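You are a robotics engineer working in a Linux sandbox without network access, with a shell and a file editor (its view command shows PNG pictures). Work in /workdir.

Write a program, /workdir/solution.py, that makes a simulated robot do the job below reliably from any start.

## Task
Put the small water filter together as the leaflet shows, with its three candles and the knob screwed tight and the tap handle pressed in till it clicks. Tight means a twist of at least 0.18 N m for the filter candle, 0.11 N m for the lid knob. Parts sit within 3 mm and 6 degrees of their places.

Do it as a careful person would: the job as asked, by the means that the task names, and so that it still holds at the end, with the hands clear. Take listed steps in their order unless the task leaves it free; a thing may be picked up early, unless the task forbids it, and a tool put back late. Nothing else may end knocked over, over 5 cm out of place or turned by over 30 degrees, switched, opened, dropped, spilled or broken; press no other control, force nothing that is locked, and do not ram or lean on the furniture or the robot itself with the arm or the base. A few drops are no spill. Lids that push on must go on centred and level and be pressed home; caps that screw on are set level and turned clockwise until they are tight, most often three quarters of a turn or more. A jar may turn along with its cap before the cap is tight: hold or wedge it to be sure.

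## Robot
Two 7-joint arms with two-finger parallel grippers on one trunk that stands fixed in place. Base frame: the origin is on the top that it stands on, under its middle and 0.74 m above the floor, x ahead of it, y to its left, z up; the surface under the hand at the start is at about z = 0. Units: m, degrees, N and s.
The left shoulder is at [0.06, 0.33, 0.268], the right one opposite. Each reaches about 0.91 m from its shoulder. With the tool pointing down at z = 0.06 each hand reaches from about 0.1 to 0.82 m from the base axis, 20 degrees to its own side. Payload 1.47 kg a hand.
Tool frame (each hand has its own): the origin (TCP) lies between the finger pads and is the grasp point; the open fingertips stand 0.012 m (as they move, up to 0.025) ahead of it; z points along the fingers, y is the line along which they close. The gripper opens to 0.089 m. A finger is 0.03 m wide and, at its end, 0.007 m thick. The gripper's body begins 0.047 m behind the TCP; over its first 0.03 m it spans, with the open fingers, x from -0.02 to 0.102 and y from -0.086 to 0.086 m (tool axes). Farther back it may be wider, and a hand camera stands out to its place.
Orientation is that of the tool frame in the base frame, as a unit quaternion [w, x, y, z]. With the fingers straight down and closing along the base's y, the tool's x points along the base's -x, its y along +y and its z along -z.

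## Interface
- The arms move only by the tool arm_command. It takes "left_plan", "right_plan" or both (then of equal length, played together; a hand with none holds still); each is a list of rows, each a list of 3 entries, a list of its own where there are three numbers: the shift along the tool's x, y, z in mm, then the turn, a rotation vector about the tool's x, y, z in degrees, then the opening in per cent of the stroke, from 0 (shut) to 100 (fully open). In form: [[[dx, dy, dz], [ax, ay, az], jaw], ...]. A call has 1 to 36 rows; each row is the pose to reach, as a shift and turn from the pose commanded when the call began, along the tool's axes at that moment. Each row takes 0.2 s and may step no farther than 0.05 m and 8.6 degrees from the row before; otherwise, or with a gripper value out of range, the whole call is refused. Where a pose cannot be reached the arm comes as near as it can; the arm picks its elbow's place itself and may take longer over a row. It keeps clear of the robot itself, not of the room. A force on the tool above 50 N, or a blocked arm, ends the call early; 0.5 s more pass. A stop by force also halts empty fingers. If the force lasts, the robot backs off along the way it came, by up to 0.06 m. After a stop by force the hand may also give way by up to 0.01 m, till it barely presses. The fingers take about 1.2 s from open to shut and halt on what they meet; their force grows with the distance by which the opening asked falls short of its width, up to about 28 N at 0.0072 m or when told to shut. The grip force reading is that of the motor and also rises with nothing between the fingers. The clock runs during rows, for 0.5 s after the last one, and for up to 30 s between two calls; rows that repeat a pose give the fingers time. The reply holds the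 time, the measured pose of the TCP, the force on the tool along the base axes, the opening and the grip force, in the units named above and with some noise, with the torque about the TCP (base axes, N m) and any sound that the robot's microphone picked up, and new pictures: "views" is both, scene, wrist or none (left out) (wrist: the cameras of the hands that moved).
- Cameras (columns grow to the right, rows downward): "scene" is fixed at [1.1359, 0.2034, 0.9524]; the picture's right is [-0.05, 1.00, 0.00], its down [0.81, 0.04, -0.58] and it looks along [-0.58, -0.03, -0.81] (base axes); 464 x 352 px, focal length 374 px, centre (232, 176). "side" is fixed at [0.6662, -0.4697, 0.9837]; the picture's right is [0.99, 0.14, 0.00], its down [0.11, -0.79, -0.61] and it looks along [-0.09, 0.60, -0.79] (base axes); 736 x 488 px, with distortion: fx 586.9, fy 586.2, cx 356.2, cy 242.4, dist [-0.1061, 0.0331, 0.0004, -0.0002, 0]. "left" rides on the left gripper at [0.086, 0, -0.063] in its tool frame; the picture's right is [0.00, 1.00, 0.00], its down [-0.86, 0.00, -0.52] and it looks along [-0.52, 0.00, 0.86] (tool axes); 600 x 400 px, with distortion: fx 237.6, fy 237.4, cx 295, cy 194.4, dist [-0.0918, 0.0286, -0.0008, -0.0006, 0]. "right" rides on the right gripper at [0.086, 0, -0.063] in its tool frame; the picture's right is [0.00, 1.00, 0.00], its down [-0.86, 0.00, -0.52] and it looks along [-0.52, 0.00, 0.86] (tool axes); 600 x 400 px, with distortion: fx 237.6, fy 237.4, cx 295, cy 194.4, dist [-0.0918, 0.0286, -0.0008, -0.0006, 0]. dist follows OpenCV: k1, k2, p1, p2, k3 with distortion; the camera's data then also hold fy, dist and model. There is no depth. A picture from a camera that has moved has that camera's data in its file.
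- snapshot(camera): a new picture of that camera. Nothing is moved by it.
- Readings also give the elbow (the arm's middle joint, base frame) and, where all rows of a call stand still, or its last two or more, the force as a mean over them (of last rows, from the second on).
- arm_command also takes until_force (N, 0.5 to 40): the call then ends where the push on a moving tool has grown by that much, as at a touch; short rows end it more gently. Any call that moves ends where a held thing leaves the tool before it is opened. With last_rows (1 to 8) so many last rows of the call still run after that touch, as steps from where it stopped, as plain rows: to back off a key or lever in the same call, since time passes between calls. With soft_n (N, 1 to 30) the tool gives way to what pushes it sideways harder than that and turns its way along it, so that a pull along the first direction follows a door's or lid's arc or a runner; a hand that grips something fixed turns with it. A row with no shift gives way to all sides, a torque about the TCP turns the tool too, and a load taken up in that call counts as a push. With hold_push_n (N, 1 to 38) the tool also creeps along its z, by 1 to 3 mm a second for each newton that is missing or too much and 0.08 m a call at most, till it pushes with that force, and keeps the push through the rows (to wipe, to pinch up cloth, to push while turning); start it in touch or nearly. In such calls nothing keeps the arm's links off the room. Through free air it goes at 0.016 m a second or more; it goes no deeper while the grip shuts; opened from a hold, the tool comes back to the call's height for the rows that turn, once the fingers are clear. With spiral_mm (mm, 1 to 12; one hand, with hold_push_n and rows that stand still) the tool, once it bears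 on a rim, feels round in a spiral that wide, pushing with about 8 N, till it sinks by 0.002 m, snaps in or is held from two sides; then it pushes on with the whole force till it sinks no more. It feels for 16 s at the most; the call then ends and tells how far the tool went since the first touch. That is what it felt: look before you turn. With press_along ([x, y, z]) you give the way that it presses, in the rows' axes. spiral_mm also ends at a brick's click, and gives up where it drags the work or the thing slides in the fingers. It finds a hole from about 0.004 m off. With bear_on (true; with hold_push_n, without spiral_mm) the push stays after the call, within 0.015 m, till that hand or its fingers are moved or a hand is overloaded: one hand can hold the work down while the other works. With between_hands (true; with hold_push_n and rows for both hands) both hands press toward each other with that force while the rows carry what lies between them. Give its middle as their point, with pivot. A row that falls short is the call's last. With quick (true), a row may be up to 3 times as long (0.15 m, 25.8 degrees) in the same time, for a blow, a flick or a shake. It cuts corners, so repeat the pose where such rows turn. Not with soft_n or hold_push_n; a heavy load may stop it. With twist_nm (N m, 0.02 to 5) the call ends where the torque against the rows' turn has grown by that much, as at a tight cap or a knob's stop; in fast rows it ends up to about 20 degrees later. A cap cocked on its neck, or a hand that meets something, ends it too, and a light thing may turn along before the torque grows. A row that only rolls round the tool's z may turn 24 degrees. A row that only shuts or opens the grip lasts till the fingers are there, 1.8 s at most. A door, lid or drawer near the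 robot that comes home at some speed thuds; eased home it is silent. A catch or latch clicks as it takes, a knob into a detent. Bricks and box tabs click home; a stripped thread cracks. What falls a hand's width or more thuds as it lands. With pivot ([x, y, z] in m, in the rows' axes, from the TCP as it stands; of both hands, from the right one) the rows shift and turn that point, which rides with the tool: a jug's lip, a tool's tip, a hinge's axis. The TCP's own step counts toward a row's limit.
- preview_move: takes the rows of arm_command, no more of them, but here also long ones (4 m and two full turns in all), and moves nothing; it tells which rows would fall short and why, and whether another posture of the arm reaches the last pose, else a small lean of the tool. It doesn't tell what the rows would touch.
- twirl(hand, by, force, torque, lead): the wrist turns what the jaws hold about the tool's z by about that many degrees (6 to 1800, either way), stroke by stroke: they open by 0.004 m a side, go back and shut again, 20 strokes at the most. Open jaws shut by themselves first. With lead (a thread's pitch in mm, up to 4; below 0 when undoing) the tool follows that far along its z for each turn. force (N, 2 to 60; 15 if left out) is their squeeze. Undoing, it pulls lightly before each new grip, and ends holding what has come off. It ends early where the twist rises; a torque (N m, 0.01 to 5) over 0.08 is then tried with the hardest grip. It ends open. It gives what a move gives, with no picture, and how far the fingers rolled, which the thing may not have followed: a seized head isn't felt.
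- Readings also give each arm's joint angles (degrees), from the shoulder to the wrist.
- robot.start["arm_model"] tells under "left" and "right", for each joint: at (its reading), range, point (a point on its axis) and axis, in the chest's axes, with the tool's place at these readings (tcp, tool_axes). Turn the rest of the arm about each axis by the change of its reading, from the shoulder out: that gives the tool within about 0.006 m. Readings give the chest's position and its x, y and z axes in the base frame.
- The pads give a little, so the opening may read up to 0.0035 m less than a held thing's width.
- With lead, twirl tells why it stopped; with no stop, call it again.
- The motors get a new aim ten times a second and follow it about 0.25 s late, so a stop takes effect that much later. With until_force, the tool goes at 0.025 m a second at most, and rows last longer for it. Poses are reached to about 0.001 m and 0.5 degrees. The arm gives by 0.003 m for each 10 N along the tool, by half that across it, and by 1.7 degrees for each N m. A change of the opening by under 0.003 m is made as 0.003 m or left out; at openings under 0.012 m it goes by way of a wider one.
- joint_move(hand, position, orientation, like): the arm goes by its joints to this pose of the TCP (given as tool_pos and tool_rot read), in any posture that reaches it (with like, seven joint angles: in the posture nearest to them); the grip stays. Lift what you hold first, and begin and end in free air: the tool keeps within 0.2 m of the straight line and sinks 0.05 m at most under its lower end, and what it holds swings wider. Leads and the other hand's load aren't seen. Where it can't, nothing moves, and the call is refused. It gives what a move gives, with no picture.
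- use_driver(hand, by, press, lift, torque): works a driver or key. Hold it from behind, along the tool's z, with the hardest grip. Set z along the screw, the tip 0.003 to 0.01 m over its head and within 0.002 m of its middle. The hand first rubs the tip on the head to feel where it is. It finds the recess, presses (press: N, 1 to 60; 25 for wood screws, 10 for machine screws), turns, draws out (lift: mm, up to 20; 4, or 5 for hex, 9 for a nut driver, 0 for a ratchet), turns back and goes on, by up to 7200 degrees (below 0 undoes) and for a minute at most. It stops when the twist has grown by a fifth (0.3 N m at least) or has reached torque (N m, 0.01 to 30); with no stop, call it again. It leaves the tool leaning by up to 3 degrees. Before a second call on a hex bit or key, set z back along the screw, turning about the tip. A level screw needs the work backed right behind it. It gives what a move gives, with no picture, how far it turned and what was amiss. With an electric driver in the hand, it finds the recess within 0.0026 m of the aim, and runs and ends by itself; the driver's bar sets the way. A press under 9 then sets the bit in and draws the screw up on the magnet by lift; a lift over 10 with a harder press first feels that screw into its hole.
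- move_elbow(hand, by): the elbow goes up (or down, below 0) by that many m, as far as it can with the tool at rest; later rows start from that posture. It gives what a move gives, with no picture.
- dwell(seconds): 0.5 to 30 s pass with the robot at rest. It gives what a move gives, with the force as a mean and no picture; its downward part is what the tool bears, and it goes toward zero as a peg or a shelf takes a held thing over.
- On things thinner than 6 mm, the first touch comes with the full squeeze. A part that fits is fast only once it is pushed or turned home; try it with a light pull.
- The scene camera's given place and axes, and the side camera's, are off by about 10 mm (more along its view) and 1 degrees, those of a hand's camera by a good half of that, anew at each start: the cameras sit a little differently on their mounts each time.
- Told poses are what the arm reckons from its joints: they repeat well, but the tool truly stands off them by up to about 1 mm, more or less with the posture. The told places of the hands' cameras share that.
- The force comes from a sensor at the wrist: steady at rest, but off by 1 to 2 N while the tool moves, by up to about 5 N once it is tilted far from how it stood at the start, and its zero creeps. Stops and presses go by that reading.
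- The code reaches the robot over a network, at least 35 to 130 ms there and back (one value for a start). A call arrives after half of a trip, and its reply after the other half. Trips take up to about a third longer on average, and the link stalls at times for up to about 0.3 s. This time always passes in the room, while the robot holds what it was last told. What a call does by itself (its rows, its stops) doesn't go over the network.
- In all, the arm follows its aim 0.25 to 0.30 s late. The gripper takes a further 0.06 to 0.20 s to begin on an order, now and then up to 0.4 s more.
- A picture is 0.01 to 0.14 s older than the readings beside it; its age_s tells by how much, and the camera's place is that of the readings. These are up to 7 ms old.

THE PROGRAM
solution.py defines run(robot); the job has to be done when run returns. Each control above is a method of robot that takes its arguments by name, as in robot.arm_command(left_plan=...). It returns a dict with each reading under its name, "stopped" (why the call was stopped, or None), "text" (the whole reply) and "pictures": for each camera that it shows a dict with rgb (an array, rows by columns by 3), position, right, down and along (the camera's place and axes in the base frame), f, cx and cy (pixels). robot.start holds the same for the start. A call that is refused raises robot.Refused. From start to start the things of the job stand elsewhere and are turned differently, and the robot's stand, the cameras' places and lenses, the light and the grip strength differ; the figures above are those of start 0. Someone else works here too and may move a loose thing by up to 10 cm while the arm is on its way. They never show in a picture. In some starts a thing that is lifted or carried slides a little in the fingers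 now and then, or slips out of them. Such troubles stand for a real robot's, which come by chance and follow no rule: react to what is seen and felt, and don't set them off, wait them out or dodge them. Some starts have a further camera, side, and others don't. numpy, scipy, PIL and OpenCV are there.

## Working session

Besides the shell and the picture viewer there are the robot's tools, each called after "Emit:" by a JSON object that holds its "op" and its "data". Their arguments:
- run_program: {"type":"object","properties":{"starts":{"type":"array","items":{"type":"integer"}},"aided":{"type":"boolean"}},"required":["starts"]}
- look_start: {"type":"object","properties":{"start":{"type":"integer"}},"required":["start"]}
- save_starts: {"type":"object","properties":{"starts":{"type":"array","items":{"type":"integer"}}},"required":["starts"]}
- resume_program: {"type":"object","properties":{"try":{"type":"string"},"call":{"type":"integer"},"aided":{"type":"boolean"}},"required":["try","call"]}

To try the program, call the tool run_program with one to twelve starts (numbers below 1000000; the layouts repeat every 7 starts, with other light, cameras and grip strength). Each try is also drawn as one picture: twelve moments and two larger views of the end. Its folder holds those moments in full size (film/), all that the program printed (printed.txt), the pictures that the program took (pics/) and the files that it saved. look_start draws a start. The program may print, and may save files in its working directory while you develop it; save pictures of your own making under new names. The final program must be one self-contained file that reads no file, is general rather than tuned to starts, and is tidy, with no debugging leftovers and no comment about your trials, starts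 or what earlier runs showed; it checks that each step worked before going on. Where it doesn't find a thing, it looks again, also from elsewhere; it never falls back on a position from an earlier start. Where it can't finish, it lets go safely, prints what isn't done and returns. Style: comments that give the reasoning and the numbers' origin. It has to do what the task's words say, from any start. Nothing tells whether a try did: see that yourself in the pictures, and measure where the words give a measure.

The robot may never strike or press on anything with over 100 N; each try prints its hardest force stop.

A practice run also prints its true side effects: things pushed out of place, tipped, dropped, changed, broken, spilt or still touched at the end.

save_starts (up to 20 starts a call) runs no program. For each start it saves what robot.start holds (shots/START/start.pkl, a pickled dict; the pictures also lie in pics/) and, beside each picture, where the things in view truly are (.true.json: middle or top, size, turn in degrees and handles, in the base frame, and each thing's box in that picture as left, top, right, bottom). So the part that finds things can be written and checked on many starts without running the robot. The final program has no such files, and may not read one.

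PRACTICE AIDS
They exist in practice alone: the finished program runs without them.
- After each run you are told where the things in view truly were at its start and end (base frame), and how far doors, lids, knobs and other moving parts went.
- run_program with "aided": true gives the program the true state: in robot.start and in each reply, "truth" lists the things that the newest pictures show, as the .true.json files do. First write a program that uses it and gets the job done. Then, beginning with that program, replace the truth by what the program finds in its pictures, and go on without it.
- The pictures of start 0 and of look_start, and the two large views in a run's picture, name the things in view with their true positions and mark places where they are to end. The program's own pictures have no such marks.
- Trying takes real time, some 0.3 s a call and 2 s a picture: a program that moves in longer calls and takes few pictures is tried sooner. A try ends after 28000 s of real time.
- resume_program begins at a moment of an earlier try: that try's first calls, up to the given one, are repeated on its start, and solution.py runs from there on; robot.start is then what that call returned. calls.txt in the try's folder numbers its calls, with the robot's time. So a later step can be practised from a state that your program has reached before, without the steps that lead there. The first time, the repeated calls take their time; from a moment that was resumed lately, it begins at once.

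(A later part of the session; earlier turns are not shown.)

```bash
cd /workdir; cat src/c_parts.py src/c2_fallen.py
```

```text
# ---------------------------------------------------------------------------------------------
# The parts. Their sizes, in mm, were measured in calibrated pictures.
# ---------------------------------------------------------------------------------------------

TAP_OUT = 117.5     # from the tank's axis to the tap's bore
STUD_OUT = 36       # from the plate's middle to each of its three studs
STUDS = [STUD_OUT * unit(angle) for angle in (0, 120, 240)]
HEXAGON = [14 * unit(angle) for angle in range(-30, 330, 60)]


class Grip:
    """tip: the fingertips' height above the part's foot. width: the part's there. opening: the
    fingers' on their way there. yaws: the tool's, counted from the part's."""

    def __init__(self, tip, width, opening, yaws=range(0, 360, 10)):
        self.tip, self.width, self.opening, self.yaws = tip * MM, width * MM, opening * MM, yaws


class Kind:
    """radius, height: its bulk. marks: see Survey.score. outline: its edges. grips: the best first.
    period: the turn after which it looks the same, if its yaw matters. neck: above which height it is how slim.
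    inner: x, y, radius and top of what stands up round a thing that lies on it."""

    def __init__(self, name, radius, height, marks, outline, grips=(), period=None, neck=None, inner=()):
        self.name, self.radius, self.height = name, radius * MM, height * MM
        self.marks, self.outline, self.grips, self.period = marks, outline, grips, period
        self.posts = np.array([(radius, neck[0]), (neck[1], height)] if neck else [(radius, height)]) * MM
        self.inner = np.array(inner) * MM


TANK = Kind("tank", 72, 135, [("grey", 0, 66, 135, 1), ("grey", 58, 68, 135, 1), ("table", 77, 86, 135, 0.8)],
            [circle(72, 135, "warm")])
CHAMBER = Kind("chamber", 67.5, 115, [("tint", 60, 66, 15, 0.75), ("tint", 60, 66, 100, 0.75), ("table", 72, 80, 100, 0.5)],
               [circle(67.5, 115, "cold", 115)], [Grip(95, 4.8, 24)])
STRAINER = Kind("strainer", 70, 24, [("grey", 0, 66, 24, 1), ("pale", 0, 45, 8, 0.9), ("table", 76, 85, 24, 0.9)],
                [circle(70, 24, "warm", None)], [Grip(8, 14, 32)])
GASKET = Kind("gasket", 67, 9, [("black", 61, 66, 8, 0.8), ("black", 0, 50, 8, -1)],
              [circle(67, 9, "dark", None), circle(59.5, 9, "dark", 9, hole=True)], [Grip(1.2, 8.8, 22)])
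PLATE = Kind("plate", 72, 34, [("pale", 0, 66, 24, 1), ("spot", 31, 41, 24, 0.15), ("table", 77, 86, 24, 0.9)],
             [circle(72, 30, "warm")] + [circle(6, 30, "light", None, stud) for stud in STUDS],
             [Grip(17.5, 14, 30, range(0, 360, 60))], 120,      # the fingers pass between the studs
             inner=[(0, 0, 7, 34), *[(*stud, 6, 30) for stud in STUDS], *[(*74 * unit(angle), 5.5, 30) for angle in range(0, 360, 4)]])
LID = Kind("lid", 72, 44, [("pale", 0, 69, 8, 1), ("spot", 25, 60, 8, -0.15), ("table", 77, 86, 8, 0.9)],
           [circle(72, 12, "warm", 3)], [Grip(21.5, 17.5, 36)], neck=(17, 9), inner=[(0, 0, 9, 44)])
CARTRIDGE = Kind("cartridge", 32, 97, [("grey", 0, 29, 35, 1), ("pale", 0, 5, 86, 1), ("table", 40, 48, 24, 0.8)],
                 [circle(32, 35, "warm", None)], [Grip(70, 14, 36)], neck=(35, 7))
CANDLE = Kind("candle", 20, 86, [("blue", 0, 10, 86, 1), ("pale", 0, 12, 35, 0.5), ("table", 27, 34, 86, 0.5)],
              [circle(20, 72, "warm", None), polygon(HEXAGON, 86, "cold", None)], [Grip(48, 38.4, 54)], 60, (72, 14))
SEAL = Kind("seal", 15, 8, [("red", 7, 13, 8, 1), ("table", 21, 27, 0, 0.8)],
            [circle(15, 8, "warm", 8)], [Grip(1.7, 26.7, 44)])
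KNOB = Kind("knob", 17, 22, [("black", 0, 13, 15, 1), ("table", 24, 30, 15, 0.7)],
            [circle(16.7, 22, "dark", 22)], [Grip(6.5, 33.5, 48)])
HANDLE = Kind("handle", 19, 36, [("blue", 0, 6, 24, 1), ("table", 23, 29, 24, 0.8)],
              [polygon([(19, -5), (19, 5), (-19, 5), (-19, -5)], 36, "cold", 16, (0.08, 0.14, 0.2, 0.8, 0.86, 0.92))],
              [Grip(25, 38, 47, (90, 270)), Grip(25, 10, 20, (0, 180))], 180)

TAP = circle(11.3, 62, "dark", None, (TAP_OUT, 0), arc=(-130, 140))
STUD = circle(6, 0, "light", None)
STEM = circle(7, 97, "light", None)
HANDLE_IN_TAP = polygon([(TAP_OUT + 5, -19), (TAP_OUT + 5, 19), (TAP_OUT - 5, 19), (TAP_OUT - 5, -19)], 82, "cold", 16,
                        (0.08, 0.14, 0.2, 0.8, 0.86, 0.92))


class Part:
    def __init__(self, kind, pose):
        self.kind, self.pose = kind, np.array(pose, float)

    @property
    def xy(self):
        return self.pose[:2].copy()

    @property
    def top(self):
        return self.pose[Z] + self.kind.height

    @property
    def posts(self):
        return [(*self.xy, radius, self.pose[Z] + top) for radius, top in self.kind.posts]

    @property
    def inner_posts(self):
        spin = turn(UP, self.pose[YAW])[:2, :2]
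        return [(*(self.xy + spin @ (x, y)), radius, self.pose[Z] + top) for x, y, radius, top in self.kind.inner]


def identify(survey, kind, others, foot=0.0, allowed=True):
    """The likeliest place for such a part, off the other parts, where its edges are found too."""
    score = survey.score(kind.marks, foot) * allowed
    for other in others:
        score[cells_within(other.xy, other.kind.radius + 0.7 * kind.radius)] = 0
    best, found = 0.58, None
    for _ in range(4):
        value, xy = peak(score)
        if value <= best:
            break
        score[cells_within(xy, max(0.02, kind.radius / 2))] = 0
        top = point(xy, foot + kind.height)
        views = sorted((view for view in survey.views if view.shows(view.project(top))),
                       key=lambda view: norm(view.pos[:2] - xy))[:3]
        pose, share = measure(views, kind.outline, [*xy, foot, 0, 0, 0], (X, Y, YAW), 6 * MM, kind.period)
        if value * (0.6 + 0.4 * share) > best:
            best, found = value * (0.6 + 0.4 * share), Part(kind, pose if share > 0.6 else [*xy, *pose[2:]])
    return found


def find_seals(views):
    """The three likeliest places of seals, each with its score."""
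    score, peaks = Survey(views).score(SEAL.marks), []
    for _ in range(3):
        peaks.append(peak(score))
        score[cells_within(peaks[-1][1], 0.025)] = 0
    return peaks


def tap_direction(survey, xy):
    """The tap is the one black thing that stands out from the tank's wall, 40 to 60 mm up."""
    angles = np.arange(0, 360, 2)
    black = 0
    for out, z in ((92, 0.04), (TAP_OUT, 0.05)):
        cells = (xy + out * MM * np.array([unit(angle) for angle in angles]) - GRID[0, 0]) / CELL
        black = black + ndimage.map_coordinates(survey.share("black", 0, 0.007, z), cells.T, order=1)
    return angles[np.argmax(ndimage.gaussian_filter1d(black, 1, mode="wrap"))]


LEAFLET = (0.42, 0.193, 0.265)      # its width, and how far its top edge lies behind and above its foot


def find_leaflet(survey):
    """The middle of the leaflet's foot and the way it leans: paper on its slope, table before and beside it.

    The floor is as pale as the paper: only the table beside the leaflet tells it from the table's edge."""
    width, depth, height = LEAFLET
    table = survey.share("table", 0, 0.012, 0)
    marks = [(table, a * width, -0.02) for a in (-0.45, -0.25, 0, 0.25, 0.45)]
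    marks += [(table, a * (width / 2 + 0.025), back) for a in (-1, 1) for back in (0, 0.025, 0.05)]
    for z in (0.024, 0.086):
        paper = survey.share("pale", 0, 0.012, z)
        marks += [(paper, a * width, z * depth / height) for a in (-0.46, -0.25, 0, 0.25, 0.46)]
    best = (0, None, None)
    for lean in range(0, 360, 3):
        score = sum(ndimage.shift(layer, np.round(-(unit(lean - 90) * along + unit(lean) * back) / CELL), order=0)
                    for layer, along, back in marks) / len(marks)
        best = max(best, (*peak(score), lean), key=lambda entry: entry[0])
    return best


# ---------------------------------------------------------------------------------------------
# Parts that have fallen over. They may lie anyhow, so their whole silhouettes are matched.
# ---------------------------------------------------------------------------------------------

def drum(radius, low, high, layer):
    return np.array([point(radius * unit(angle), z) for angle in range(0, 360, 30) for z in (low, high)]) * MM, layer


def tube(inner, outer, height, layer):
    return [(np.array([point(radius * unit(angle + step), z) for radius in (inner, outer) for step in (0, 30)
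                       for z in (0, height)]) * MM, layer) for angle in range(0, 360, 30)]


class Shape:
    """pieces: convex solids and their colours. middle: the height of its bulk. rests: the tilts at
    which it can lie still. marks: as in Survey.score, but true however it lies.

    holds: where the pads' middle goes (across and along its axis), its width there and the opening.
    slant: a tilt from which it surely drops back onto its foot."""

    def __init__(self, pieces, middle, rests, marks, holds, slant):
        self.middle, self.rests, self.marks, self.slant = middle * MM, rests, marks, slant
        self.pieces = [(points - self.middle * UP, layer) for points, layer in pieces]
        self.points = np.vstack([points for points, _ in self.pieces])
        self.colour = pieces[0][1]
        self.holds = [(np.array([0, y, z - middle]) * MM, Grip(0, width, opening)) for y, z, width, opening in holds]

    def height(self, axes):
        """Of its middle, when it touches the table."""
        return -(self.points @ axes[2]).min()


BAR = np.array([(x, y, z) for x in (-5, 5) for y in (-19, 19) for z in (20, 36)]) * MM, "blue"
SHAPES = {
    CHAMBER: Shape(tube(64, 67.5, 115, "tint"), 57.5, (90,), [("tint", 0, 66, 67, 0.6), ("table", 90, 105, 67, 0.5)],
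                   [(-64.5, 110, 7, 28), (64.5, 110, 7, 28)], 4),
    GASKET: Shape(tube(60, 68, 9, "black"), 4.5, (8, 15), [("black", 55, 71, 20, 0.4), ("black", 0, 45, 20, -1)],
                  [(-63, 15, 8.8, 22), (63, 15, 8.8, 22)], 4),
    PLATE: Shape([drum(68, 0, 9, "grey"), drum(73, 9, 30, "grey")], 17, (10,), PLATE.marks, [(0, 30, 14, 24)], 4),
    LID: Shape([drum(57, 0, 9, "grey"), drum(73, 9, 12, "grey")], 9, (10,), LID.marks, [(0, 33, 17.5, 32)], 4),
    STRAINER: Shape([drum(63, 0, 20, "grey"), drum(71, 20, 24, "grey")], 12, (10,), STRAINER.marks, [(0, 20, 14, 30)], 4),
    CARTRIDGE: Shape([drum(32, 0, 35, "grey"), drum(7, 35, 97, "grey")], 17.5, (90, 112),
                     [("grey", 0, 18, 32, 1), ("table", 45, 60, 32, 0.6)], [(0, 75, 14, 28)], 10),
    CANDLE: Shape([drum(20, 0, 14, "blue"), drum(20, 14, 72, "pale"), drum(13, 72, 86, "blue")], 43, (90,),
                  [("pale", 0, 14, 25, 1), ("blue", 30, 42, 25, 0.2)], [(0, 55, 39, 50), (0, 35, 39, 50), (0, 92, 26, 36), (0, 8, 39, 50)], 4),
    SEAL: Shape([drum(15, 0, 8, "red")], 4, (42, 90), [("red", 0, 12, 12, 0.6)], [(0, 4, 27, 40)], 35),
    KNOB: Shape([drum(8.5, 0, 7, "dull"), drum(17, 7, 20, "dull"), drum(15, 20, 22, "dull")], 14, (39, 84, 180),
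                [("black", 0, 14, 15, 0.7), ("table", 24, 30, 15, 0.6)], [(0, 15, 33, 45)], 10),
    HANDLE: Shape([drum(5.5, 0, 16, "blue"), drum(10.5, 16, 20, "blue"), BAR], 24, (110, 180),
                  [("blue", 0, 9, 12, 1), ("table", 26, 32, 12, 0.6)], [(0, 29, 38, 48), (0, 36, 38, 48)], 3)}
LEVELS = (0.0, 0.012, 0.024)    # the table, the lid or the plate's floor, and the strainer's rim


class Lying:
    """A part whose axis may be tilted toward a heading."""

    def __init__(self, kind, middle, heading, tilt):
        self.kind, self.shape, self.middle = kind, SHAPES[kind], np.array(middle, float)
        self.heading, self.tilt = heading + 180 * (wrap(tilt) < 0), abs(wrap(tilt))
        self.xy, self.axes = self.middle[:2], turn(UP, self.heading) @ turn([0, 1, 0], self.tilt)
        self.foot = self.middle - self.shape.middle * self.axes[:, 2]

    @property
    def top(self):
        return self.middle[2] + self.shape.height(-self.axes)

    @property
    def posts(self):
        inset = min(self.kind.radius, self.kind.height / 2)
        return [(*(self.foot + along * self.axes[:, 2])[:2], self.kind.radius, self.top)
                for along in np.linspace(inset, self.kind.height - inset, 4)]

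    def readings(self):
        """The ways to think of it: either end may be its top, and on its foot or its head it has no heading."""
        if self.kind in (CHAMBER, SEAL) and self.tilt > 60:
            return [self, Lying(self.kind, self.middle, self.heading + 180, 180 - self.tilt)]
        if not 15 < self.tilt < 165 and self.kind.radius < 0.06 or self.tilt == 0:
            step = {HANDLE: 180, PLATE: 60}.get(self.kind, 20)
            return [Lying(self.kind, self.middle, self.heading + side, 180 * (self.tilt > 90)) for side in range(0, 360, step)]
        return [self]


RING = 10       # pixels round a silhouette that should not have its colour
INSET = 0.8     # pixels by which a painted silhouette comes out wider than the patch in a picture


def likeness(views, part):
    """How well the part's silhouettes and the patches of its colours cover each other, from 0 to 1."""
    pieces = [(part.middle + points @ part.axes.T, layer) for points, layer in part.shape.pieces]
    layers = sorted({layer for _, layer in pieces})
    scores = []
    for view in views:
        pieces.sort(key=lambda piece: -norm(piece[0].mean(0) - view.pos))
        pixels = view.project(np.vstack([points for points, _ in pieces]))
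        low = np.clip(pixels.min(0) - RING, 0, None).astype(int)
        high = np.minimum(pixels.max(0) + RING, (view.picture["rgb"].shape[1], FINGER_ROW)).astype(int)
        if (high - low).min() < RING + 4:
            return 0.0
        window = np.s_[low[1]:high[1], low[0]:high[0]]
        paint, first = np.zeros((high - low)[::-1], np.uint8), 0
        for points, layer in pieces:
            corners = pixels[first:first + len(points)] - low
            spokes = corners - corners.mean(0)
            corners -= INSET * spokes / (np.linalg.norm(spokes, axis=1, keepdims=True) + 1e-9)
            hull = cv2.convexHull(np.round(corners * 16).astype(np.int32))
            cv2.fillConvexPoly(paint, hull, 1 + layers.index(layer), cv2.LINE_8, 4)
            first += len(points)
        around = cv2.dilate(paint, np.ones((2 * RING + 1,) * 2, np.uint8)) * (paint == 0)
        hit, spill = (np.array([view.layers[layer][window][area == 1 + n].sum() for n, layer in enumerate(layers)])
                      for area in (paint, around))
        size = np.bincount(paint.ravel(), minlength=1 + len(layers))[1:]
        scores.append(np.sqrt(hit / (size + spill + 1)).mean() ** 2)       # each of its colours has to be there
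    return float(np.mean(scores))


def climb(score, start, steps, tries):
    simplex = start + np.vstack([np.zeros(len(steps)), np.diag(steps)])
    best = minimize(lambda x: -score(x), start, method="Nelder-Mead", options=dict(initial_simplex=simplex, maxfev=tries))
    return -best.fun, best.x


def find_lie(views, kind, xy):
    """How a part near xy stands or lies: the likeness, and the part."""
    shape, found = SHAPES[kind], []
    for tilt, level in [(0, level) for level in LEVELS] + [(tilt, 0) for tilt in shape.rests]:
        z = level + shape.height(turn([0, 1, 0], tilt))

        def resting(x):
            return likeness(views, Lying(kind, point(x, z), x[2], tilt))

        def leaning(x):     # on a neighbour it may lie a little otherwise
            return likeness(views, Lying(kind, x[:3], *x[3:])) - 0.001 * abs(x[4] - tilt) - 2 * abs(x[2] - z) - level

        seeds = [[*xy, heading] for heading in range(0, 360 if tilt else 180, 45)]
        _, (x, y, heading) = max((climb(resting, np.array(seed), (5 * MM, 5 * MM, 20), 40) for seed in seeds), key=lambda best: best[0])
        found.append(climb(leaning, np.array([x, y, z, heading, tilt]), (2 * MM, 2 * MM, 4 * MM, 8, 6), 150))
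    value, pose = max(found, key=lambda best: best[0])
    LOG("lie", kind.name, [(round(float(p[4])), round(float(v), 2)) for v, p in found], pose[:3] * 1000, pose[3:])
    return value, Lying(kind, pose[:3], *pose[3:])


def find_aloft(views, kind, xy, heights, others):
    """How a coloured part lies on the filter, where it can rest at any height and tilt: the likeness, and the part.

    The points that have its colour in nearly all views show where it is, and which ways its axis may point."""
    steps = np.arange(-0.13, 0.13, CELL)
    points = np.stack(np.meshgrid(xy[0] + steps, xy[1] + steps, np.arange(*heights, CELL)), -1).reshape(-1, 3)
    for other in others:
        points = points[np.linalg.norm(points[:, :2] - other.xy, axis=1) > kind.radius + CELL]
    colour = "black" if kind is KNOB else SHAPES[kind].colour
    cloud = points[np.mean([view.sample(colour, view.project(points)) for view in views], axis=0) > 0.68]
    if len(cloud) < 10:
        return 0.0, None
    axes = np.linalg.eigh(np.cov(cloud.T))[1].T
    value, pose = max((climb(lambda x: likeness(views, Lying(kind, x[:3], *x[3:])),
                             np.array([*cloud.mean(0), bearing(axis), math.degrees(math.acos(axis[2]))]), (0.006, 0.006, 0.006, 15, 15), 250)
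                       for axis in (*axes, *-axes)), key=lambda best: best[0])
    LOG("aloft", kind.name, len(cloud), value, pose[:3] * 1000, pose[3:])
    return value, Lying(kind, pose[:3], pose[3], wrap(pose[4], 180 if kind in (SEAL, GASKET, CHAMBER) else 360))


def find_stray(survey, kind, allowed):
    """The likeliest place for a part that has been moved or has fallen, if it is in sight."""
    score, best, found = np.maximum(survey.score(SHAPES[kind].marks), survey.score(kind.marks)) * allowed, 0.35, None
    for _ in range(5):
        value, xy = peak(score)
        if value < 0.8 * best:
            break
        score[cells_within(xy, max(0.025, kind.radius))] = 0
        views = sorted((view for view in survey.views if view.shows(view.project(point(xy, SHAPES[kind].middle)))),
                       key=lambda view: norm(view.pos[:2] - xy))[:4]
        LOG("stray", kind.name, round(value, 2), xy * 1000, len(views))
        if len(views) > 1:
            like, part = find_lie(views, kind, xy)
            like *= 0.7 + 0.3 * value
            if like > best and allowed[cells_within(part.xy, CELL)].any():
                best, found = like, part
    return found
```

```bash
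cd /workdir; sed -n 1,330p src/d_bench.py
```

```text
# ---------------------------------------------------------------------------------------------
# The left arm among the things on the table: getting about, looking, picking up, putting down
# ---------------------------------------------------------------------------------------------

# Hand places and yaws from which every spot of the table within reach is seen from several sides.
SURVEY = [(0.45, 0.30, 150), (0.58, 0.36, -150), (0.64, 0.40, -70), (0.66, 0.30, 20), (0.60, 0.05, -20),
          (0.55, 0.02, -110), (0.38, -0.10, -60), (0.33, 0.0, -170), (0.27, 0.02, 40), (0.40, 0.15, 100)]
SURVEY_Z = 0.33
WAITING, PARKED = point((0.45, 0.33), 0.35), point((0.30, -0.45), 0.35)     # the left hand and the right one
ROBOT_POSTS = [(0, 0, 0.06, 1.0), (0.06, 0.33, 0.08, 0.35), (0.06, -0.33, 0.08, 0.35)]  # x, y, radius, top
LOOSE = [CHAMBER, GASKET, PLATE, LID, STRAINER, CARTRIDGE, *[CANDLE] * 3, *[SEAL] * 3, KNOB, HANDLE]


def hand_points(opening):
    """Points on the underside of the fingers, their links, the gripper's body and the camera."""
    tip, half = fingertip(opening) / MM, opening / 2 / MM
    rows = [(15, half, tip), (15, half + 7, tip), (15, half + 12.5, tip - 10), (7, half + 16, -18),
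            (7, half + 33, -35), (7, half + 48, -50), (20, 50, -47), (20, 0, -47)]
    points = [(x * a, y * b, z) for x, y, z in rows for a in (-1, 0, 1) for b in (-1, 1)]
    points += [(x, y, z) for x, z in ((30, -47), (72, -55), (110, -60), (-56, -80)) for y in (-25, 0, 25)]
    return np.array(points) * MM


def lowest(rot, opening):
    """The least height of the TCP over the table. The margin grows with the distance from the fingertips."""
    points = hand_points(opening)
    return (1.2 * MM + 0.03 * np.linalg.norm(points - fingertip(opening) * UP, axis=1) - points @ rot[2]).max()


class Grasp:
    """cost: in metres of room given up for it. then: the tool's axes for setting the part down more upright."""

    def __init__(self, arm, lying, pos, rot, grip, cost, then=None):
        self.arm, self.lying, self.pos, self.rot, self.grip, self.cost, self.then = arm, lying, pos, rot, grip, cost, then
        self.load = (lying.middle - pos + lying.shape.points @ lying.axes.T) @ rot


def righting_grasps(part, left, right):
    """Near the table the hand can lean only so far. So it takes a fallen part leaning over its top
    end, and sets it down leaning the other way. The other grasps only serve to move the part.

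    A hand that lies almost level needs much room; the right arm finds that beyond the table's edge."""
    if isinstance(part, Part):
        part = Lying(part.kind, part.pose[:3] + SHAPES[part.kind].middle * UP, part.pose[YAW] - 90, 0)
    for lying in part.readings():
        shape, tilt = lying.shape, lying.tilt
        floor = lying.middle[2] - shape.height(lying.axes)
        floor *= floor > 0.008      # it lies on something other than the table
        leanings, asides = (-60, -45, -30, -15, 0, 15, 30, 38, 45, 52, 59, 66), (0,)
        if floor > 0.04:            # on the filter the hand stays steep, and may need the pads' edges to get into a corner
            leanings, asides = (-30, -15, 0, 15, 30), (0, -0.008, 0.008)
        holds = [(hold, grip, (0, 180)) for hold, grip in shape.holds]
        if lying.kind is GASKET:    # a ring can be taken anywhere
            for angle in range(15, 360, 30):
                side = bearing(turn([0, 1, 0], tilt) @ point(unit(angle + 90), 0))
                holds.append((point(0.0635 * unit(angle), 0.006), holds[0][1], (side, side + 180)))
        if lying.kind.radius < 0.02 and tilt > 0:       # a small part can be moved end to end too
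            span = shape.points @ lying.axes.T @ point(unit(lying.heading), 0)
            holds.append((lying.axes.T @ point(unit(lying.heading) * (span.max() + span.min()) / 2, 0),
                          Grip(0, np.ptp(span) / MM - 2, np.ptp(span) / MM + 10), (90, 270)))
        for rank, (hold, grip, sides) in enumerate(holds):
            for side, lean, aside in itertools.product(sides, leanings, asides):
                rot = tool_axes(lying.heading + side, lean if side == 180 else -lean)
                pos = lying.middle + lying.axes @ hold - rot @ (aside, 0, fingertip(grip.width) - 0.012)
                lift = max(0.0, floor + lowest(rot, grip.width) - pos[2])
                pos[2] += lift
                if lift * abs(rot[2]).max() > 0.0145 or lying.kind is CHAMBER and tilt - lean > 55:
                    continue    # off the pads, or the inner finger would not come in by the chamber's open end
                cost = 0.002 * min(rank, 3) + 0.1 * lift + 0.4 * abs(aside)
                yield Grasp(left, lying, pos, rot, grip, cost + 0.012 + 1e-4 * abs(lean))
                # From its head a part is only tipped onto its side, and may drop farther.
                full = tilt - shape.rests[-2] if tilt > 150 else tilt
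                for pitch in (full, 0.8 * full if tilt > 150 else full - shape.slant) if tilt and side % 180 == 0 else ():
                    back = turn(lying.axes[:, 1], -pitch)
                    drop = lowest(back @ rot, grip.width) - shape.height(back @ lying.axes) - (back @ (pos - lying.middle))[2]
                    if drop < (0.003 if shape.slant < 8 and tilt < 150 else 0.012) and abs(pitch - lean) < 70 and pitch > 0:
                        extra = 0.3 * max(drop, 0) + 1e-4 * (full - pitch) + 5e-7 * (lean ** 2 + (pitch - lean) ** 2)
                        for arm in (left, right) if max(lean, pitch - lean) > 62 else (left,):
                            yield Grasp(arm, lying, pos, rot, grip, cost + extra, back @ rot)


class Bench:
    def __init__(self, robot):
        self.sounds = []
        readings = dict(robot.start, sounds=self.sounds)
        self.left, self.right = Arm(robot, "left", readings), Arm(robot, "right", readings)
        self.arm = self.left    # the one at work
        self.robot, self.eye = robot, Eye(robot.start["pictures"]["left"], self.arm)
        self.tank = self.leaflet = None
        self.loose, self.built = [], []
        self.rounds = 0         # of looking over the table
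        self.attempts = []      # the tool poses of grasps that have not worked
        self.lost = None        # the kind of part that has dropped or gone astray in the present step
        self.tabletop = np.zeros(GRID.shape[:2], bool)
        # The part in the fingers and its grip; its foot, its axes and its outermost points in the tool frame.
        self.held = self.grip = self.held_foot = self.held_axes = self.load = None

    # --- Getting about ---

    def gaps(self, points, ignore=()):
        """The distance from each point to the nearest known thing. Things count as posts from the table up.

        ignore: the part that is to be taken, then those that it lies on, of which only what stands up from them counts."""
        posts = ROBOT_POSTS + [post for part in self.loose + self.built if part not in ignore for post in part.posts]
        posts += [post for part in ignore[1:] if isinstance(part, Part) for post in part.inner_posts]
        if self.tank and self.tank not in ignore:
            posts += [(*self.tap, 0.02, 0.082), (*(0.3 * self.tank.xy + 0.7 * self.tap), 0.012, 0.05)]
        posts = np.array(posts)
        beside = np.linalg.norm(points[:, None, :2] - posts[:, :2], axis=-1) - posts[:, 2]
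        above = points[:, None, 2] - posts[:, 3]
        gaps = np.where((beside > 0) & (above > 0), np.hypot(beside, above), np.maximum(beside, above)).min(1)
        if self.leaflet:
            (foot, lean), (width, depth, height) = self.leaflet, LEAFLET
            along, back = (points[:, :2] - foot) @ unit(lean - 90), (points[:, :2] - foot) @ unit(lean)
            above = (points[:, 2] * depth - back * height) / math.hypot(depth, height)
            gaps = np.minimum(gaps, np.max([abs(along) - width / 2, back - depth, above], axis=0))
        return gaps

    def clearance(self, pos, rot, opening, ignore=(), arm=None):
        """The room round the gripper, the wrist and the forearm. Only the gripper may touch what is to be ignored."""
        links = (arm or self.arm).posture(pos, rot).links
        return min(self.gaps(pos + hand_points(opening) @ rot.T, ignore).min(),
                   (np.minimum(self.gaps(links), links[:, 2]) - LINK_RADII).min())

    def margin(self, arm, pos, rot, opening, ignore=()):
        """The room for a hand that may lean far, which takes the joints near their ends."""
        posture = arm.posture(pos, rot)
        roll, pitch, twist = posture.roll, posture.angles[5], posture.angles[4]
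        if not posture.possible or abs(roll) > 157 or not 15 < pitch < 125 or abs(twist) > 78:
            return -1.0
        if abs(wrap(bearing(rot[:, 1]) + 90 - arm.outward(pos))) > 150:
            return -1.0
        return min(self.clearance(pos, rot, opening, ignore, arm), posture.spare - 0.012)

    @property
    def tap(self):
        return self.tank.xy + TAP_OUT * MM * unit(self.tank.pose[YAW])

    def hang(self, rot):
        """How far the fingertips or their load reach below the TCP."""
        return 0.025 if self.held is None else max(0.025, -(self.load @ rot[2]).min())

    def overhead(self, pos, rot):
        """The place above pos where the hand and its load clear everything."""
        tops = [part.top + (self.lost.height if self.lost else 0) for part in self.built]       # a lost part may lie up there
        height = max([LEAFLET[2]] + tops) + self.hang(rot) + 0.025
        return self.arm.within_reach(point(pos, max(pos[2], height)), rot)

    def approach(self, pos, rot, jaw=None):
        """A straight line. Anything may have been moved by 10 cm meanwhile, so among the things the hand goes by feel."""
        arm = self.arm
        near = [part.top for part in self.loose + self.built if norm(part.xy - pos[:2]) < part.kind.radius + 0.18]
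        above = max(near, default=0.0) + self.hang(rot) + 0.005
        if pos[2] > above:
            arm.move(pos, rot, jaw)
            return
        if arm.pos[2] > above + 0.02:
            arm.move(pos, rot, jaw, (arm.pos[2] - above) / (arm.pos[2] - pos[2]))
        if arm.move(pos, rot, jaw, until_force=10):
            raise Trouble("the hand met something on its way")

    def rise(self):
        """Straight up past the neighbours first, since higher up the arm may draw in or give up its lean."""
        arm = self.arm
        start, rot = arm.pos, arm.goal[1]
        top = self.overhead(start, erect(rot))
        if (norm(top[:2] - start[:2]) > 0.01 or leans(rot)) and start[2] < 0.12:
            arm.move(arm.within_reach(start + 0.11 * UP, rot))
        if top[2] - arm.pos[2] > 0.005 or leans(rot):
            arm.move(top, erect(rot))

    def go(self, pos, rot, jaw=None):
        """A far lean is taken on only on the way down: so the posture stays the one foreseen."""
        arm = self.arm
        swing = abs(arm.posture(pos, rot).angles - arm.read("joint angles"))[4:].max()
        near = norm(pos[:2] - arm.pos[:2]) < 0.1 and swing < 45 and not (leans(rot) or leans(arm.rot) or self.held)
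        if not (near and all(self.clearance(arm.pos + t * (pos - arm.pos), r, arm.opening) > 0.006
                             for t, r in ((0, arm.rot), (0.33, arm.rot), (0.67, rot), (1, rot)))):
            self.rise()
            arm.travel(self.overhead(pos, erect(rot)), erect(rot), pos)
            if leans(rot) and pos[2] < 0.14:
                self.approach(arm.within_reach(point(pos, 0.15), rot), rot, jaw)
        if norm(pos - arm.pos) > 3 * MM or jaw not in (None, arm.jaw):
            self.approach(pos, rot, jaw)

    # --- Looking ---

    def picture(self):
        self.arm.call("dwell", seconds=0.5)     # the picture is older than the readings: be at rest
        return dict(self.robot.snapshot(camera="left")["pictures"]["left"], tool=(self.arm.pos, self.arm.rot))

    def view(self):
        return View(self.picture(), self.eye)

    def lookout(self, target, radius, rot, opening, aside=0.0):
        """The TCP's place from which a round thing is seen almost from above, whole and clear of the fingers.

        The picture ends 12 degrees behind straight down, so the camera stands just inside the thing's edge."""
        aside += 0.015 * wrap(self.rounds - 1, 3)       # after trouble, look from a little elsewhere
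        camera = target + point(rot[:2, 0] * max(0.012, radius - 0.017), 0.14 + 0.7 * radius) + aside * rot[:, 1]
        pos = self.arm.within_reach(camera - rot @ (CAMERA_AT[0], 0, -CAMERA_AT[1]), rot)
        while pos[2] < SURVEY_Z and self.clearance(pos, rot, opening) < 0.012:
            pos = self.arm.within_reach(pos + 0.01 * UP, rot)
        return pos

    def look(self, target, radius, rot, jaw=None, aside=0.0):
        self.go(self.lookout(target, radius, rot, max(jaw or 0, self.arm.opening), aside), rot, jaw)
        return self.view()

    def look_twice(self, target, radius):
        """From two opposite sides, which gives heights and tilts and cancels the camera's own errors."""
        outward = self.arm.outward(target) + 35 * wrap(self.rounds - 1, 3)
        sides = sorted((-90, 90), key=lambda side: abs(side - self.arm.read("joint angles")[6]))
        return [self.look(target, radius, tool_axes(outward + side)) for side in sides]

    def survey_pictures(self):
        """Each round after the first looks from somewhat different places."""
        pictures, shift = [], 0.025 * (self.rounds > 0) * unit(137 * self.rounds)
        for x, y, yaw in SURVEY:
            rot = tool_axes(yaw + 400 * shift[0])
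            self.go(self.overhead(point(shift + (x, y), SURVEY_Z), rot), rot)
            pictures.append(self.picture())
        self.rounds += 1
        return pictures

    def calibrate_roughly(self, views):
        """The camera's mounting is the one under which the seals stay put from view to view.

        As it is told, they wander by up to 25 mm: too far to trace their edges. So their common middle comes first."""
        self.eye.mount, middles = np.zeros(6), []
        for view in views:
            values, places = zip(*find_seals([view]))
            if min(values) > 0.6:
                middles.append((view, point(np.mean(places, axis=0), SEAL.height)))
        if len(middles) < 2:
            raise Trouble("the three seals are not in sight")
        pixels = np.array([view.project(middle) for view, middle in middles])

        def misses(x):
            middle, self.eye.mount = middles[0][1] + point(x, 0) * MM, x[2:] * np.repeat([MM, 0.002], 3)
            return np.append([view.project(middle) for view, _ in middles] - pixels, 0.1 * x)

        misses(least_squares(misses, np.zeros(8), loss="soft_l1").x)

    def calibrate(self, views, seals, reaches):
        poses, shares = fit(views, [(SEAL.outline, pose) for pose in seals], (X, Y), reaches, self.eye)
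        if np.median(shares) < 0.7:
            raise Trouble("the seals don't agree from view to view")
        return poses

    def get_bearings(self):
        """Calibrate the camera and find everything."""
        pictures = self.survey_pictures()
        self.eye.learn_table(pictures)
        views = [View(picture, self.eye) for picture in pictures]
        self.calibrate_roughly(views)
        seals = self.calibrate(views, [[*xy, 0, 0, 0, 0] for _, xy in find_seals(views)], (8, 4, 2.5, 2))

        self.tank, self.built, self.loose = None, [], []
        missing = self.find_things(Survey(views))
        if missing:
            raise Trouble("not in sight: " + ", ".join(kind.name for kind in missing))

        # Near views, with the seals all over the picture, bring the error down to about 0.2 mm.
        middle = point(np.median(seals[:, :2], axis=0), 0.03)
        for side, radius, aside in ((150, 0.07, 0), (90, 0, 0.07), (30, 0.08, -0.07), (-30, 0, 0), (-90, 0.08, 0.07),
                                    (-150, 0.03, -0.07)):
            rot = tool_axes(self.arm.outward(middle) + side)
            views.append(self.look(middle + 0.7 * (0.08 - radius) * UP, radius, rot, aside=aside))
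        self.calibrate(views, seals, (3, 2))

    def find_filter(self, survey):
        """Find the tank, or follow it if it has been moved with all that is on it."""
        if self.tank is None:
            self.tank = identify(survey, TANK, [])
            if self.tank is None:
                raise Trouble("the tank is not in sight")
            self.tank.pose[YAW], self.built = tap_direction(survey, self.tank.xy), [self.tank]
            return
        top = self.top
        found = identify(survey, top.kind, [], top.pose[Z], cells_within(top.xy, 0.15))
        # A wide part that has dropped onto it makes it seem a little shifted.
        if found and norm(found.xy - top.xy) > (0.02 if self.lost and self.lost.radius > 0.06 else 0.006):
            LOG("filter moved", (found.xy - top.xy) * 1000)
            old, turned = top.xy, wrap(tap_direction(survey, found.xy) - self.tank.pose[YAW])
            for part in self.built:
                part.pose[:2] = found.xy + turn(UP, turned)[:2, :2] @ (part.xy - old)
                part.pose[YAW] += turned

    @property
    def top(self):
        """The uppermost wide part of the filter."""
        return [part for part in self.built if part.kind.radius > 0.06 and part.kind is not GASKET][-1]

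    def on_filter(self, part):
        return norm(part.xy - self.tank.xy) < TANK.radius or norm(part.xy - self.tap) < 0.02 and part.top > 0.06

    def vacant(self, kind):
        """Where a stray part may be. Only coloured ones would show on the wide grey parts."""
        posts = ROBOT_POSTS + self.tank.posts + [(*(self.tank.xy + t * (self.tap - self.tank.xy)), 0.018, 0) for t in (0.7, 0.85, 1)]
        for other in self.loose:
            if other.kind.radius < 0.06 or other.kind is not GASKET and kind not in (SEAL, HANDLE, GASKET, CHAMBER):
                posts += other.posts
        return self.tabletop & ~np.any([cells_within((x, y), radius) for x, y, radius, _ in posts], axis=0)

    def find_things(self, survey):
        """Find the leaflet, the filter and the loose parts; return the kinds of those not in sight.

        At first all stand upright. Later on, only those that are still in their places surely do."""
        if self.leaflet is None:
            value, *leaflet = find_leaflet(survey)
            self.leaflet = leaflet if value > 0.8 else None
        first, before = self.tank is None, self.loose
        self.find_filter(survey)
        self.loose = [part for part in before if isinstance(part, Part) and self.on_filter(part)]
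        kinds, strays, missing = list(LOOSE), [], []
        for part in self.built[1:] + self.loose:
            kinds.remove(part.kind)
        for kind in kinds:
            others = self.built + [part for part in self.loose if {kind, part.kind} != {GASKET, STRAINER}]
            places = [part for part in before if part.kind is kind and isinstance(part, Part)]
            allowed = first or np.any([cells_within(part.xy, 0.006) for part in places], axis=0)
            part = identify(survey, kind, others, 0.0, allowed)
            if kind is GASKET:      # it is handed over lying on the strainer's rim
                part = identify(survey, kind, others, STRAINER.height, allowed) or part
            if part and (first or any(norm(part.xy - old.xy) < 0.006 for old in places)):
                self.loose.append(part)
            else:
```

```bash
cd /workdir; sed -n 330,650p src/d_bench.py
```

```text
            else:
                strays.append(kind)
        self.tabletop |= ndimage.binary_closing(survey.share("table", 0, 0.01, 0) > 0.7, iterations=6)
        self.tabletop |= cells_within(self.tank.xy, 0.13)
        for part in self.loose:
            self.tabletop |= cells_within(part.xy, part.kind.radius + 0.02)
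        for kind in strays:
            part = find_stray(survey, kind, self.vacant(kind))
            if part is None:
                missing.append(kind)
            else:
                self.loose.append(part)
        LOG("found", [(p.kind.name, np.round(p.xy * 1000).tolist(), round(getattr(p, "tilt", -1))) for p in self.loose], [k.name for k in missing])
        return missing

    def look_round(self):
        return self.find_things(Survey([View(picture, self.eye) for picture in self.survey_pictures()]))

    # --- Picking up ---

    def tried(self, pos, rot):
        """How often a grasp like this one has failed."""
        return sum(norm(pos - other) < 0.02 and (rot * axes).sum() > 2.9 for other, axes in self.attempts)

    def plan_grasp(self, part):
        """The room round the best grasp, its tool pose and its grip.

        Leaning the hand keeps the elbow high far out, and keeps the gripper's body off a tall neighbour."""
        kind, options = part.kind, [(-1.0, -1.0, None, None, None)]
        walled = kind in (GASKET, CHAMBER)
        for rank, grip in enumerate(kind.grips):
            for yaw, lean, side in itertools.product(part.pose[YAW] + np.array(grip.yaws), (0, 12, -12), (-90, 90) if walled else (0,)):
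                rot = tool_axes(yaw, lean)
                xy = part.xy + walled * (kind.radius - grip.width / 2) * unit(yaw + side)
                tip = max(part.pose[Z] + grip.tip, 1.2 * MM + 0.015 * math.sin(math.radians(abs(lean))))
                pos = point(xy, tip) - fingertip(grip.width) * rot[:, 2]
                posture = self.arm.posture(pos, rot)
                if posture.possible and abs(posture.roll) < 150:
                    room = self.clearance(pos, rot, grip.opening, self.beneath(part)) - 0.008 * self.tried(pos, rot)
                    lookout = self.lookout(point(part.xy, part.top), kind.radius, rot, grip.opening)
                    options.append((min(room, 0.015) + 3 * min(room - 0.003, 0) + 0.2 * min(posture.spare, 0.06) - 0.011 * rank
                                    - 0.006 * (lean != 0) - 0.02 * lookout[2] - 1e-5 * abs(posture.roll), room, pos, rot, grip))
        return max(options, key=lambda option: option[0])[1:]

    def beneath(self, part):
        """The part, and what it lies on or in."""
        return [part] + [other for other in self.loose + self.built if other is not part
                         and other.kind.radius > 0.06 and norm(other.xy - part.xy) < other.kind.radius]

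    def forget(self, part, why):
        """The part is not as it was thought to be; the next look round will search for it anew."""
        self.loose.remove(part)
        self.lost = part.kind
        raise Trouble(why)

    def close_on(self, part, pos, grip, play):
        """The last stretch, by feel, and the grip."""
        arm, name = self.arm, part.kind.name
        arm.settle()
        if arm.move(pos, until_force=4):
            if norm(arm.pos - pos) > 3 * MM:
                self.forget(part, f"the fingers met something beside the {name}")
            arm.move(arm.pos + MM * UP)
        # A seal is held with half the force, which keeps it nearly round.
        arm.grip(grip.width - 3.7 * MM if part.kind is SEAL else 0.0)
        if not arm.holds(grip.width, play):
            self.forget(part, f"the fingers did not close on the {name} as they should")
        self.attempts.pop()
        self.loose.remove(part)
        self.held, self.grip = part, grip

    def pick(self, part):
        arm, kind = self.arm, part.kind
        _, _, rot, grip = self.plan_grasp(part)
        view = self.look(point(part.xy, part.top), kind.radius, rot, grip.opening)
        if not self.on_filter(part):
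            pose, share = measure([view], kind.outline, part.pose, (X, Y, YAW), 6 * MM, kind.period)
            LOG("pick", kind.name, share, (pose - part.pose)[:2] * 1000, pose)
            if share < 0.55:
                self.forget(part, f"the {kind.name} is no longer where it was seen")
            part.pose = pose
        _, pos, rot, grip = self.plan_grasp(part)
        if pos is None:
            raise Trouble(f"the {kind.name} is out of reach")
        above = point(pos, part.top + 0.035)
        self.attempts.append((pos, rot))
        self.go(arm.within_reach(point(pos, max(above[2], arm.pos[2])), rot), rot, grip.opening)
        self.approach(above, rot)
        self.close_on(part, pos, grip, 2.5 * MM)
        self.held_foot, self.held_axes = arm.rot.T @ (part.pose[:3] - arm.pos), arm.rot.T @ pose_axes(part.pose)
        # The fingers have centred what they hold between them.
        self.held_foot[1] = round(self.held_foot[1] / kind.radius) * (kind.radius - grip.width / 2)
        self.load = self.held_foot + (SHAPES[kind].points + SHAPES[kind].middle * UP) @ self.held_axes.T
        SNAP("held")
        self.rise()

    # --- Putting down ---

    def carrying(self, foot, yaw):
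        """The tool pose that stands the held part upright with its foot there, turned to that yaw."""
        rot = turn(UP, yaw) @ self.held_axes.T
        return foot - rot @ self.held_foot, rot

    def yaw_for(self, tool_yaw):
        """The held part's yaw when the tool has that yaw."""
        return tool_yaw - bearing(self.held_axes[1, :2]) - 90

    def hover(self, foot, yaw, height):
        """Carry the held part to that height above a place. Returns the TCP's place with the part down there."""
        pos, rot = self.carrying(foot, yaw)
        self.go(pos + height * UP, rot)
        self.arm.settle()
        SNAP("over")
        return pos

    def feel_in(self, pos, short):
        """Go down by feel. Where the part stops more than `short` too high, try again a little aside."""
        arm = self.arm
        for n in range(13):
            aim = pos + point((n > 0) * (1.2 if n < 7 else 2.4) * MM * unit(60 * n + 30 * (n > 6)), 0)
            if n:
                arm.move(point(aim, arm.pos[2] + 0.003))
            touched = arm.move(aim - 0.005 * UP, until_force=4)
            LOG("touch", touched, (arm.pos - pos) * 1000)
            if not touched:
                raise Trouble(f"the {self.held.kind.name} met no seat")
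            if arm.pos[2] - pos[2] > 2.5 * MM:
                arm.sink(5)
                LOG("pushed", (arm.pos - pos) * 1000, arm.force, arm.moment)
                arm.ease()
            if arm.pos[2] - pos[2] < short:
                return
        raise Trouble(f"the {self.held.kind.name} does not go into its seat")

    def lower(self, foot, yaw, depth):
        """Bring the held part down into a seat that is `depth` deep.

        A part that has slid in the fingers seems to stop short, by up to some 7 mm. Whether that is all is seen afterwards."""
        self.feel_in(self.hover(foot, yaw, depth + 0.014), max(depth - 2.5 * MM, 7.5 * MM))

    def let_go(self, opening=None):
        """Open, and note where the part was left."""
        arm, kind = self.arm, self.held.kind
        part = Part(kind, [*(arm.pos + arm.rot @ self.held_foot), bearing((arm.rot @ self.held_axes)[:, 0]), 0, 0])
        self.held = None
        arm.grip(opening or self.grip.opening)
        return part

    def free_spots(self, kind):
        """The roomiest places on the table that are easy to reach, and their room."""
        room = ndimage.distance_transform_edt(self.tabletop) * CELL - 0.02
        for x, y, radius, top in [post for part in self.loose + self.built for post in part.posts] + [(*self.tap, 0.02, 0.08)]:
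            room = np.minimum(room, np.linalg.norm(GRID - (x, y), axis=-1) - radius - 0.15 * top)
        reach = np.linalg.norm(GRID - self.left.shoulder, axis=-1)
        room = np.minimum(room, 0.12) - 0.05 * abs(reach - 0.5)
        room[(reach < 0.33) | (reach > 0.66) | (GRID[..., 0] < 0.25) | (GRID[..., 1] < -0.15)] = 0
        spots = []
        for _ in range(16):
            spots.append(peak(room))
            room[cells_within(spots[-1][1], 0.05)] = 0
        return [(room, xy) for room, xy in spots if room > max(kind.radius, 0.025)]

    def landings(self, arm, spots, load, rot, grip):
        """Tool poses that put a load on the table with the tool leaning as in rot, and their margins."""
        z = max(-(load @ rot[2]).min(), lowest(rot, grip.width))
        for (room, xy), yaw in itertools.product(spots, range(0, 360, 15)):
            spin = turn(UP, yaw)
            pos = point(xy - (spin @ rot)[:2] @ load.mean(0), z)
            margin = self.margin(arm, pos, spin @ rot, grip.opening)
            if margin > 0.003:
                yield room, pos, spin, margin

    def set_down(self, rot, sequels=()):
        """Put the held part on the table.

        sequels: grasps, each with its TCP's place counted from the present one. One of them is to have room afterwards."""
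        arm, options = self.arm, []
        for room, pos, spin, margin in self.landings(arm, self.free_spots(self.held.kind), self.load, rot, self.grip):
            after = max((self.margin(grasp.arm, pos + spin @ shift, spin @ grasp.rot, grasp.grip.opening) for grasp, shift in sequels),
                        default=1.0)
            strain = abs(arm.posture(pos, spin @ rot).angles[4:] - (0, 60, 0)).sum()
            options.append((min(margin, 0.025) + np.clip(after, -0.05, 0.03) + 0.15 * room - 3e-5 * strain, pos, spin @ rot))
        if not options:
            raise Trouble("there is no room on the table")
        _, pos, rot = max(options, key=lambda option: option[0])
        LOG("set down", pos * 1000, arm.posture(pos, rot).angles)
        self.go(pos + 0.04 * UP, rot)
        arm.settle()
        SNAP("down")
        arm.move(pos - 0.005 * UP, until_force=3)
        LOG("put", (arm.pos - pos) * 1000, arm.read("joint angles"))
        part = Lying(self.held.kind, arm.pos + arm.rot @ self.load.mean(0), 0, 0)
        self.let_go()
        self.loose.append(part)
        self.rise()
        return part

    def free_hand(self):
        """Leave the hand empty and high up. A part still held is set down on the table."""
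        arm = self.arm
        arm.call("dwell", seconds=0.5)
        arm.goal = (arm.pos, tool_axes(arm.yaw) if abs(arm.rot[2, 2]) > 0.995 else arm.rot)
        if self.held is not None and arm.holds(self.grip.width, 4 * MM):
            self.rise()
            self.set_down(arm.goal[1])
        elif self.held is not None:
            self.lost, self.held = self.held.kind, None
        elif arm.read("grasp_force") > 1.5:
            arm.grip(min(STROKE, arm.opening + 0.01))
        self.rise()

    # --- Standing up what has fallen ---

    def look_all_round(self, target, radius):
        outward = self.arm.outward(target) + 20 * wrap(self.rounds - 1, 3)
        return [self.look(target, radius, tool_axes(outward + side), aside=0.085) for side in (-135, -45, 45, 135)]

    def inspect(self, part):
        """Look at a stray part aslant from all round. If it stands upright, it is an ordinary part again."""
        kind = part.kind
        views = self.look_all_round(point(part.xy, part.top), max(0.055, kind.height, kind.radius + 0.03))
        views = [view for view in views if view.shows(view.project(part.middle + part.shape.points @ part.axes.T)).mean() > 0.8]
        like, found = find_lie(views, kind, part.xy) if len(views) > 1 else (0, None)
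        if like < 0.35:
            self.forget(part, f"the {kind.name} is not where it seemed to be")
        if kind is KNOB and abs(found.tilt - 90) > 70:      # its silhouettes are alike either way up, but its hole shows
            hole, ring = (np.mean([view.sample("light", view.project(point(found.xy, found.top) + circle(radius, 0, None).points))
                                   for view in views]) for radius in (1.5, 11))
            LOG("hole", float(hole / ring))
            found = Lying(kind, found.middle, 0, 180 * (hole < 0.7 * ring))
        rest = min(found.shape.rests, key=lambda rest: abs(rest - found.tilt))
        if abs(found.tilt - rest) < 7 and kind.radius < 0.06:     # a small part's tilt is known better than it is seen
            axes = turn([0, 1, 0], rest)
            found = Lying(kind, point(found.xy, max(found.shape.height(axes), found.middle[2] - 0.004)), found.heading, rest)
        if found.tilt < (4 if kind.radius > 0.06 else 15):
            level = min(LEVELS, key=lambda level: abs(level - found.middle[2] + found.shape.middle))
            found = Part(kind, [*found.xy, level, found.heading + 90, 0, 0])
        self.loose[self.loose.index(part)] = found
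        return found

    def plan_righting(self, part):
        """The best grasp that has room, and the grasps that would right the part if they had room."""
        spots, beneath = self.free_spots(part.kind), self.beneath(part)
        grasps = [grasp for grasp in righting_grasps(part, self.left, self.right) if grasp.then is None
                  or any(margin > 0.012 for *_, margin in self.landings(grasp.arm, spots, grasp.load, grasp.then, grasp.grip))]

        def worth(grasp):
            margin = self.margin(grasp.arm, grasp.pos, grasp.rot, grasp.grip.opening, beneath) - 0.008 * self.tried(grasp.pos, grasp.rot)
            return 2 * min(margin, 0.01) + 3 * min(margin - 0.002, 0) - grasp.cost - 0.006 * (grasp.arm is self.right)

        best = max(grasps, key=worth, default=None)
        if best is None or worth(best) < -0.12:
            self.forget(part, f"the {part.kind.name} lies where it cannot be taken")
        return best, sorted((grasp for grasp in grasps if grasp.then is not None), key=lambda grasp: grasp.cost)[:8]

    def shift(self, part, grasp, sequels):
        """Take the part with that grasp and set it down in the open."""
        arm, pos, rot, grip = self.arm, grasp.pos, grasp.rot, grasp.grip
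        LOG("righting", arm.side, pos * 1000, "lean", round(math.degrees(math.acos(min(1, -rot[2, 2])))), grasp.then is not None and round(math.degrees(math.acos(min(1, -grasp.then[2, 2])))), arm.posture(pos, rot).angles, round(self.margin(arm, pos, rot, grip.opening, self.beneath(part)) * 1000), round(grip.width * 1000))
        above = pos - 0.045 * rot[:, 2] if part.kind is CHAMBER else point(pos, max(pos[2], part.top) + 0.035)
        while self.clearance(above, rot, grip.opening, [part]) < 0.008:
            above = above + 0.01 * UP
        self.attempts.append((pos, rot))
        self.go(above, rot, grip.opening)
        self.close_on(part, pos, grip, 5 * MM)
        LOG("took", arm.opening * 1000, arm.read("joint angles"))
        self.held_foot, self.held_axes = arm.rot.T @ (grasp.lying.foot - arm.pos), arm.rot.T @ grasp.lying.axes
        self.load = grasp.load + (pos - arm.pos) @ rot
        self.rise()
        if grasp.then is None:
            return self.set_down(rot, [(other, other.pos - pos) for other in sequels])
        return self.set_down(grasp.then)

    @contextlib.contextmanager
    def working_with(self, arm):
        """The right arm works only while the left one waits on its own side."""
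        if arm is self.left:
            yield
            return
        self.go(self.overhead(WAITING, tool_axes(0)), tool_axes(0))
        self.arm = arm
        try:
            try:
                yield
            finally:
                self.free_hand()
                self.park()
        finally:
            self.arm = self.left

    def park(self):
        self.right.travel(PARKED, tool_axes(-30))

    def relocate(self, part):
        grasp, sequels = self.plan_righting(part)
        with self.working_with(grasp.arm):
            return self.shift(part, grasp, sequels)

    def make_ready(self, part):
        """Stand a part up if it has fallen, and move it into the open if it is hemmed in or far out."""
        for _ in range(6):
            if isinstance(part, Lying):
                part = self.inspect(part)
            if isinstance(part, Part) and (self.on_filter(part) or self.plan_grasp(part)[0] > 0):
                return part
            part = self.relocate(part)
        self.forget(part, f"the {part.kind.name} does not stand up")

    def fetch(self, kind):
        """Pick up such a part: an upright one if there is one, the nearest to the tank first."""
        parts = [part for part in self.loose if part.kind is kind]
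        if not parts:
            raise Trouble(f"no {kind.name} is in sight")
        part = min(parts, key=lambda part: (isinstance(part, Lying), norm(part.xy - self.tank.xy)))
        self.pick(self.make_ready(part))
```

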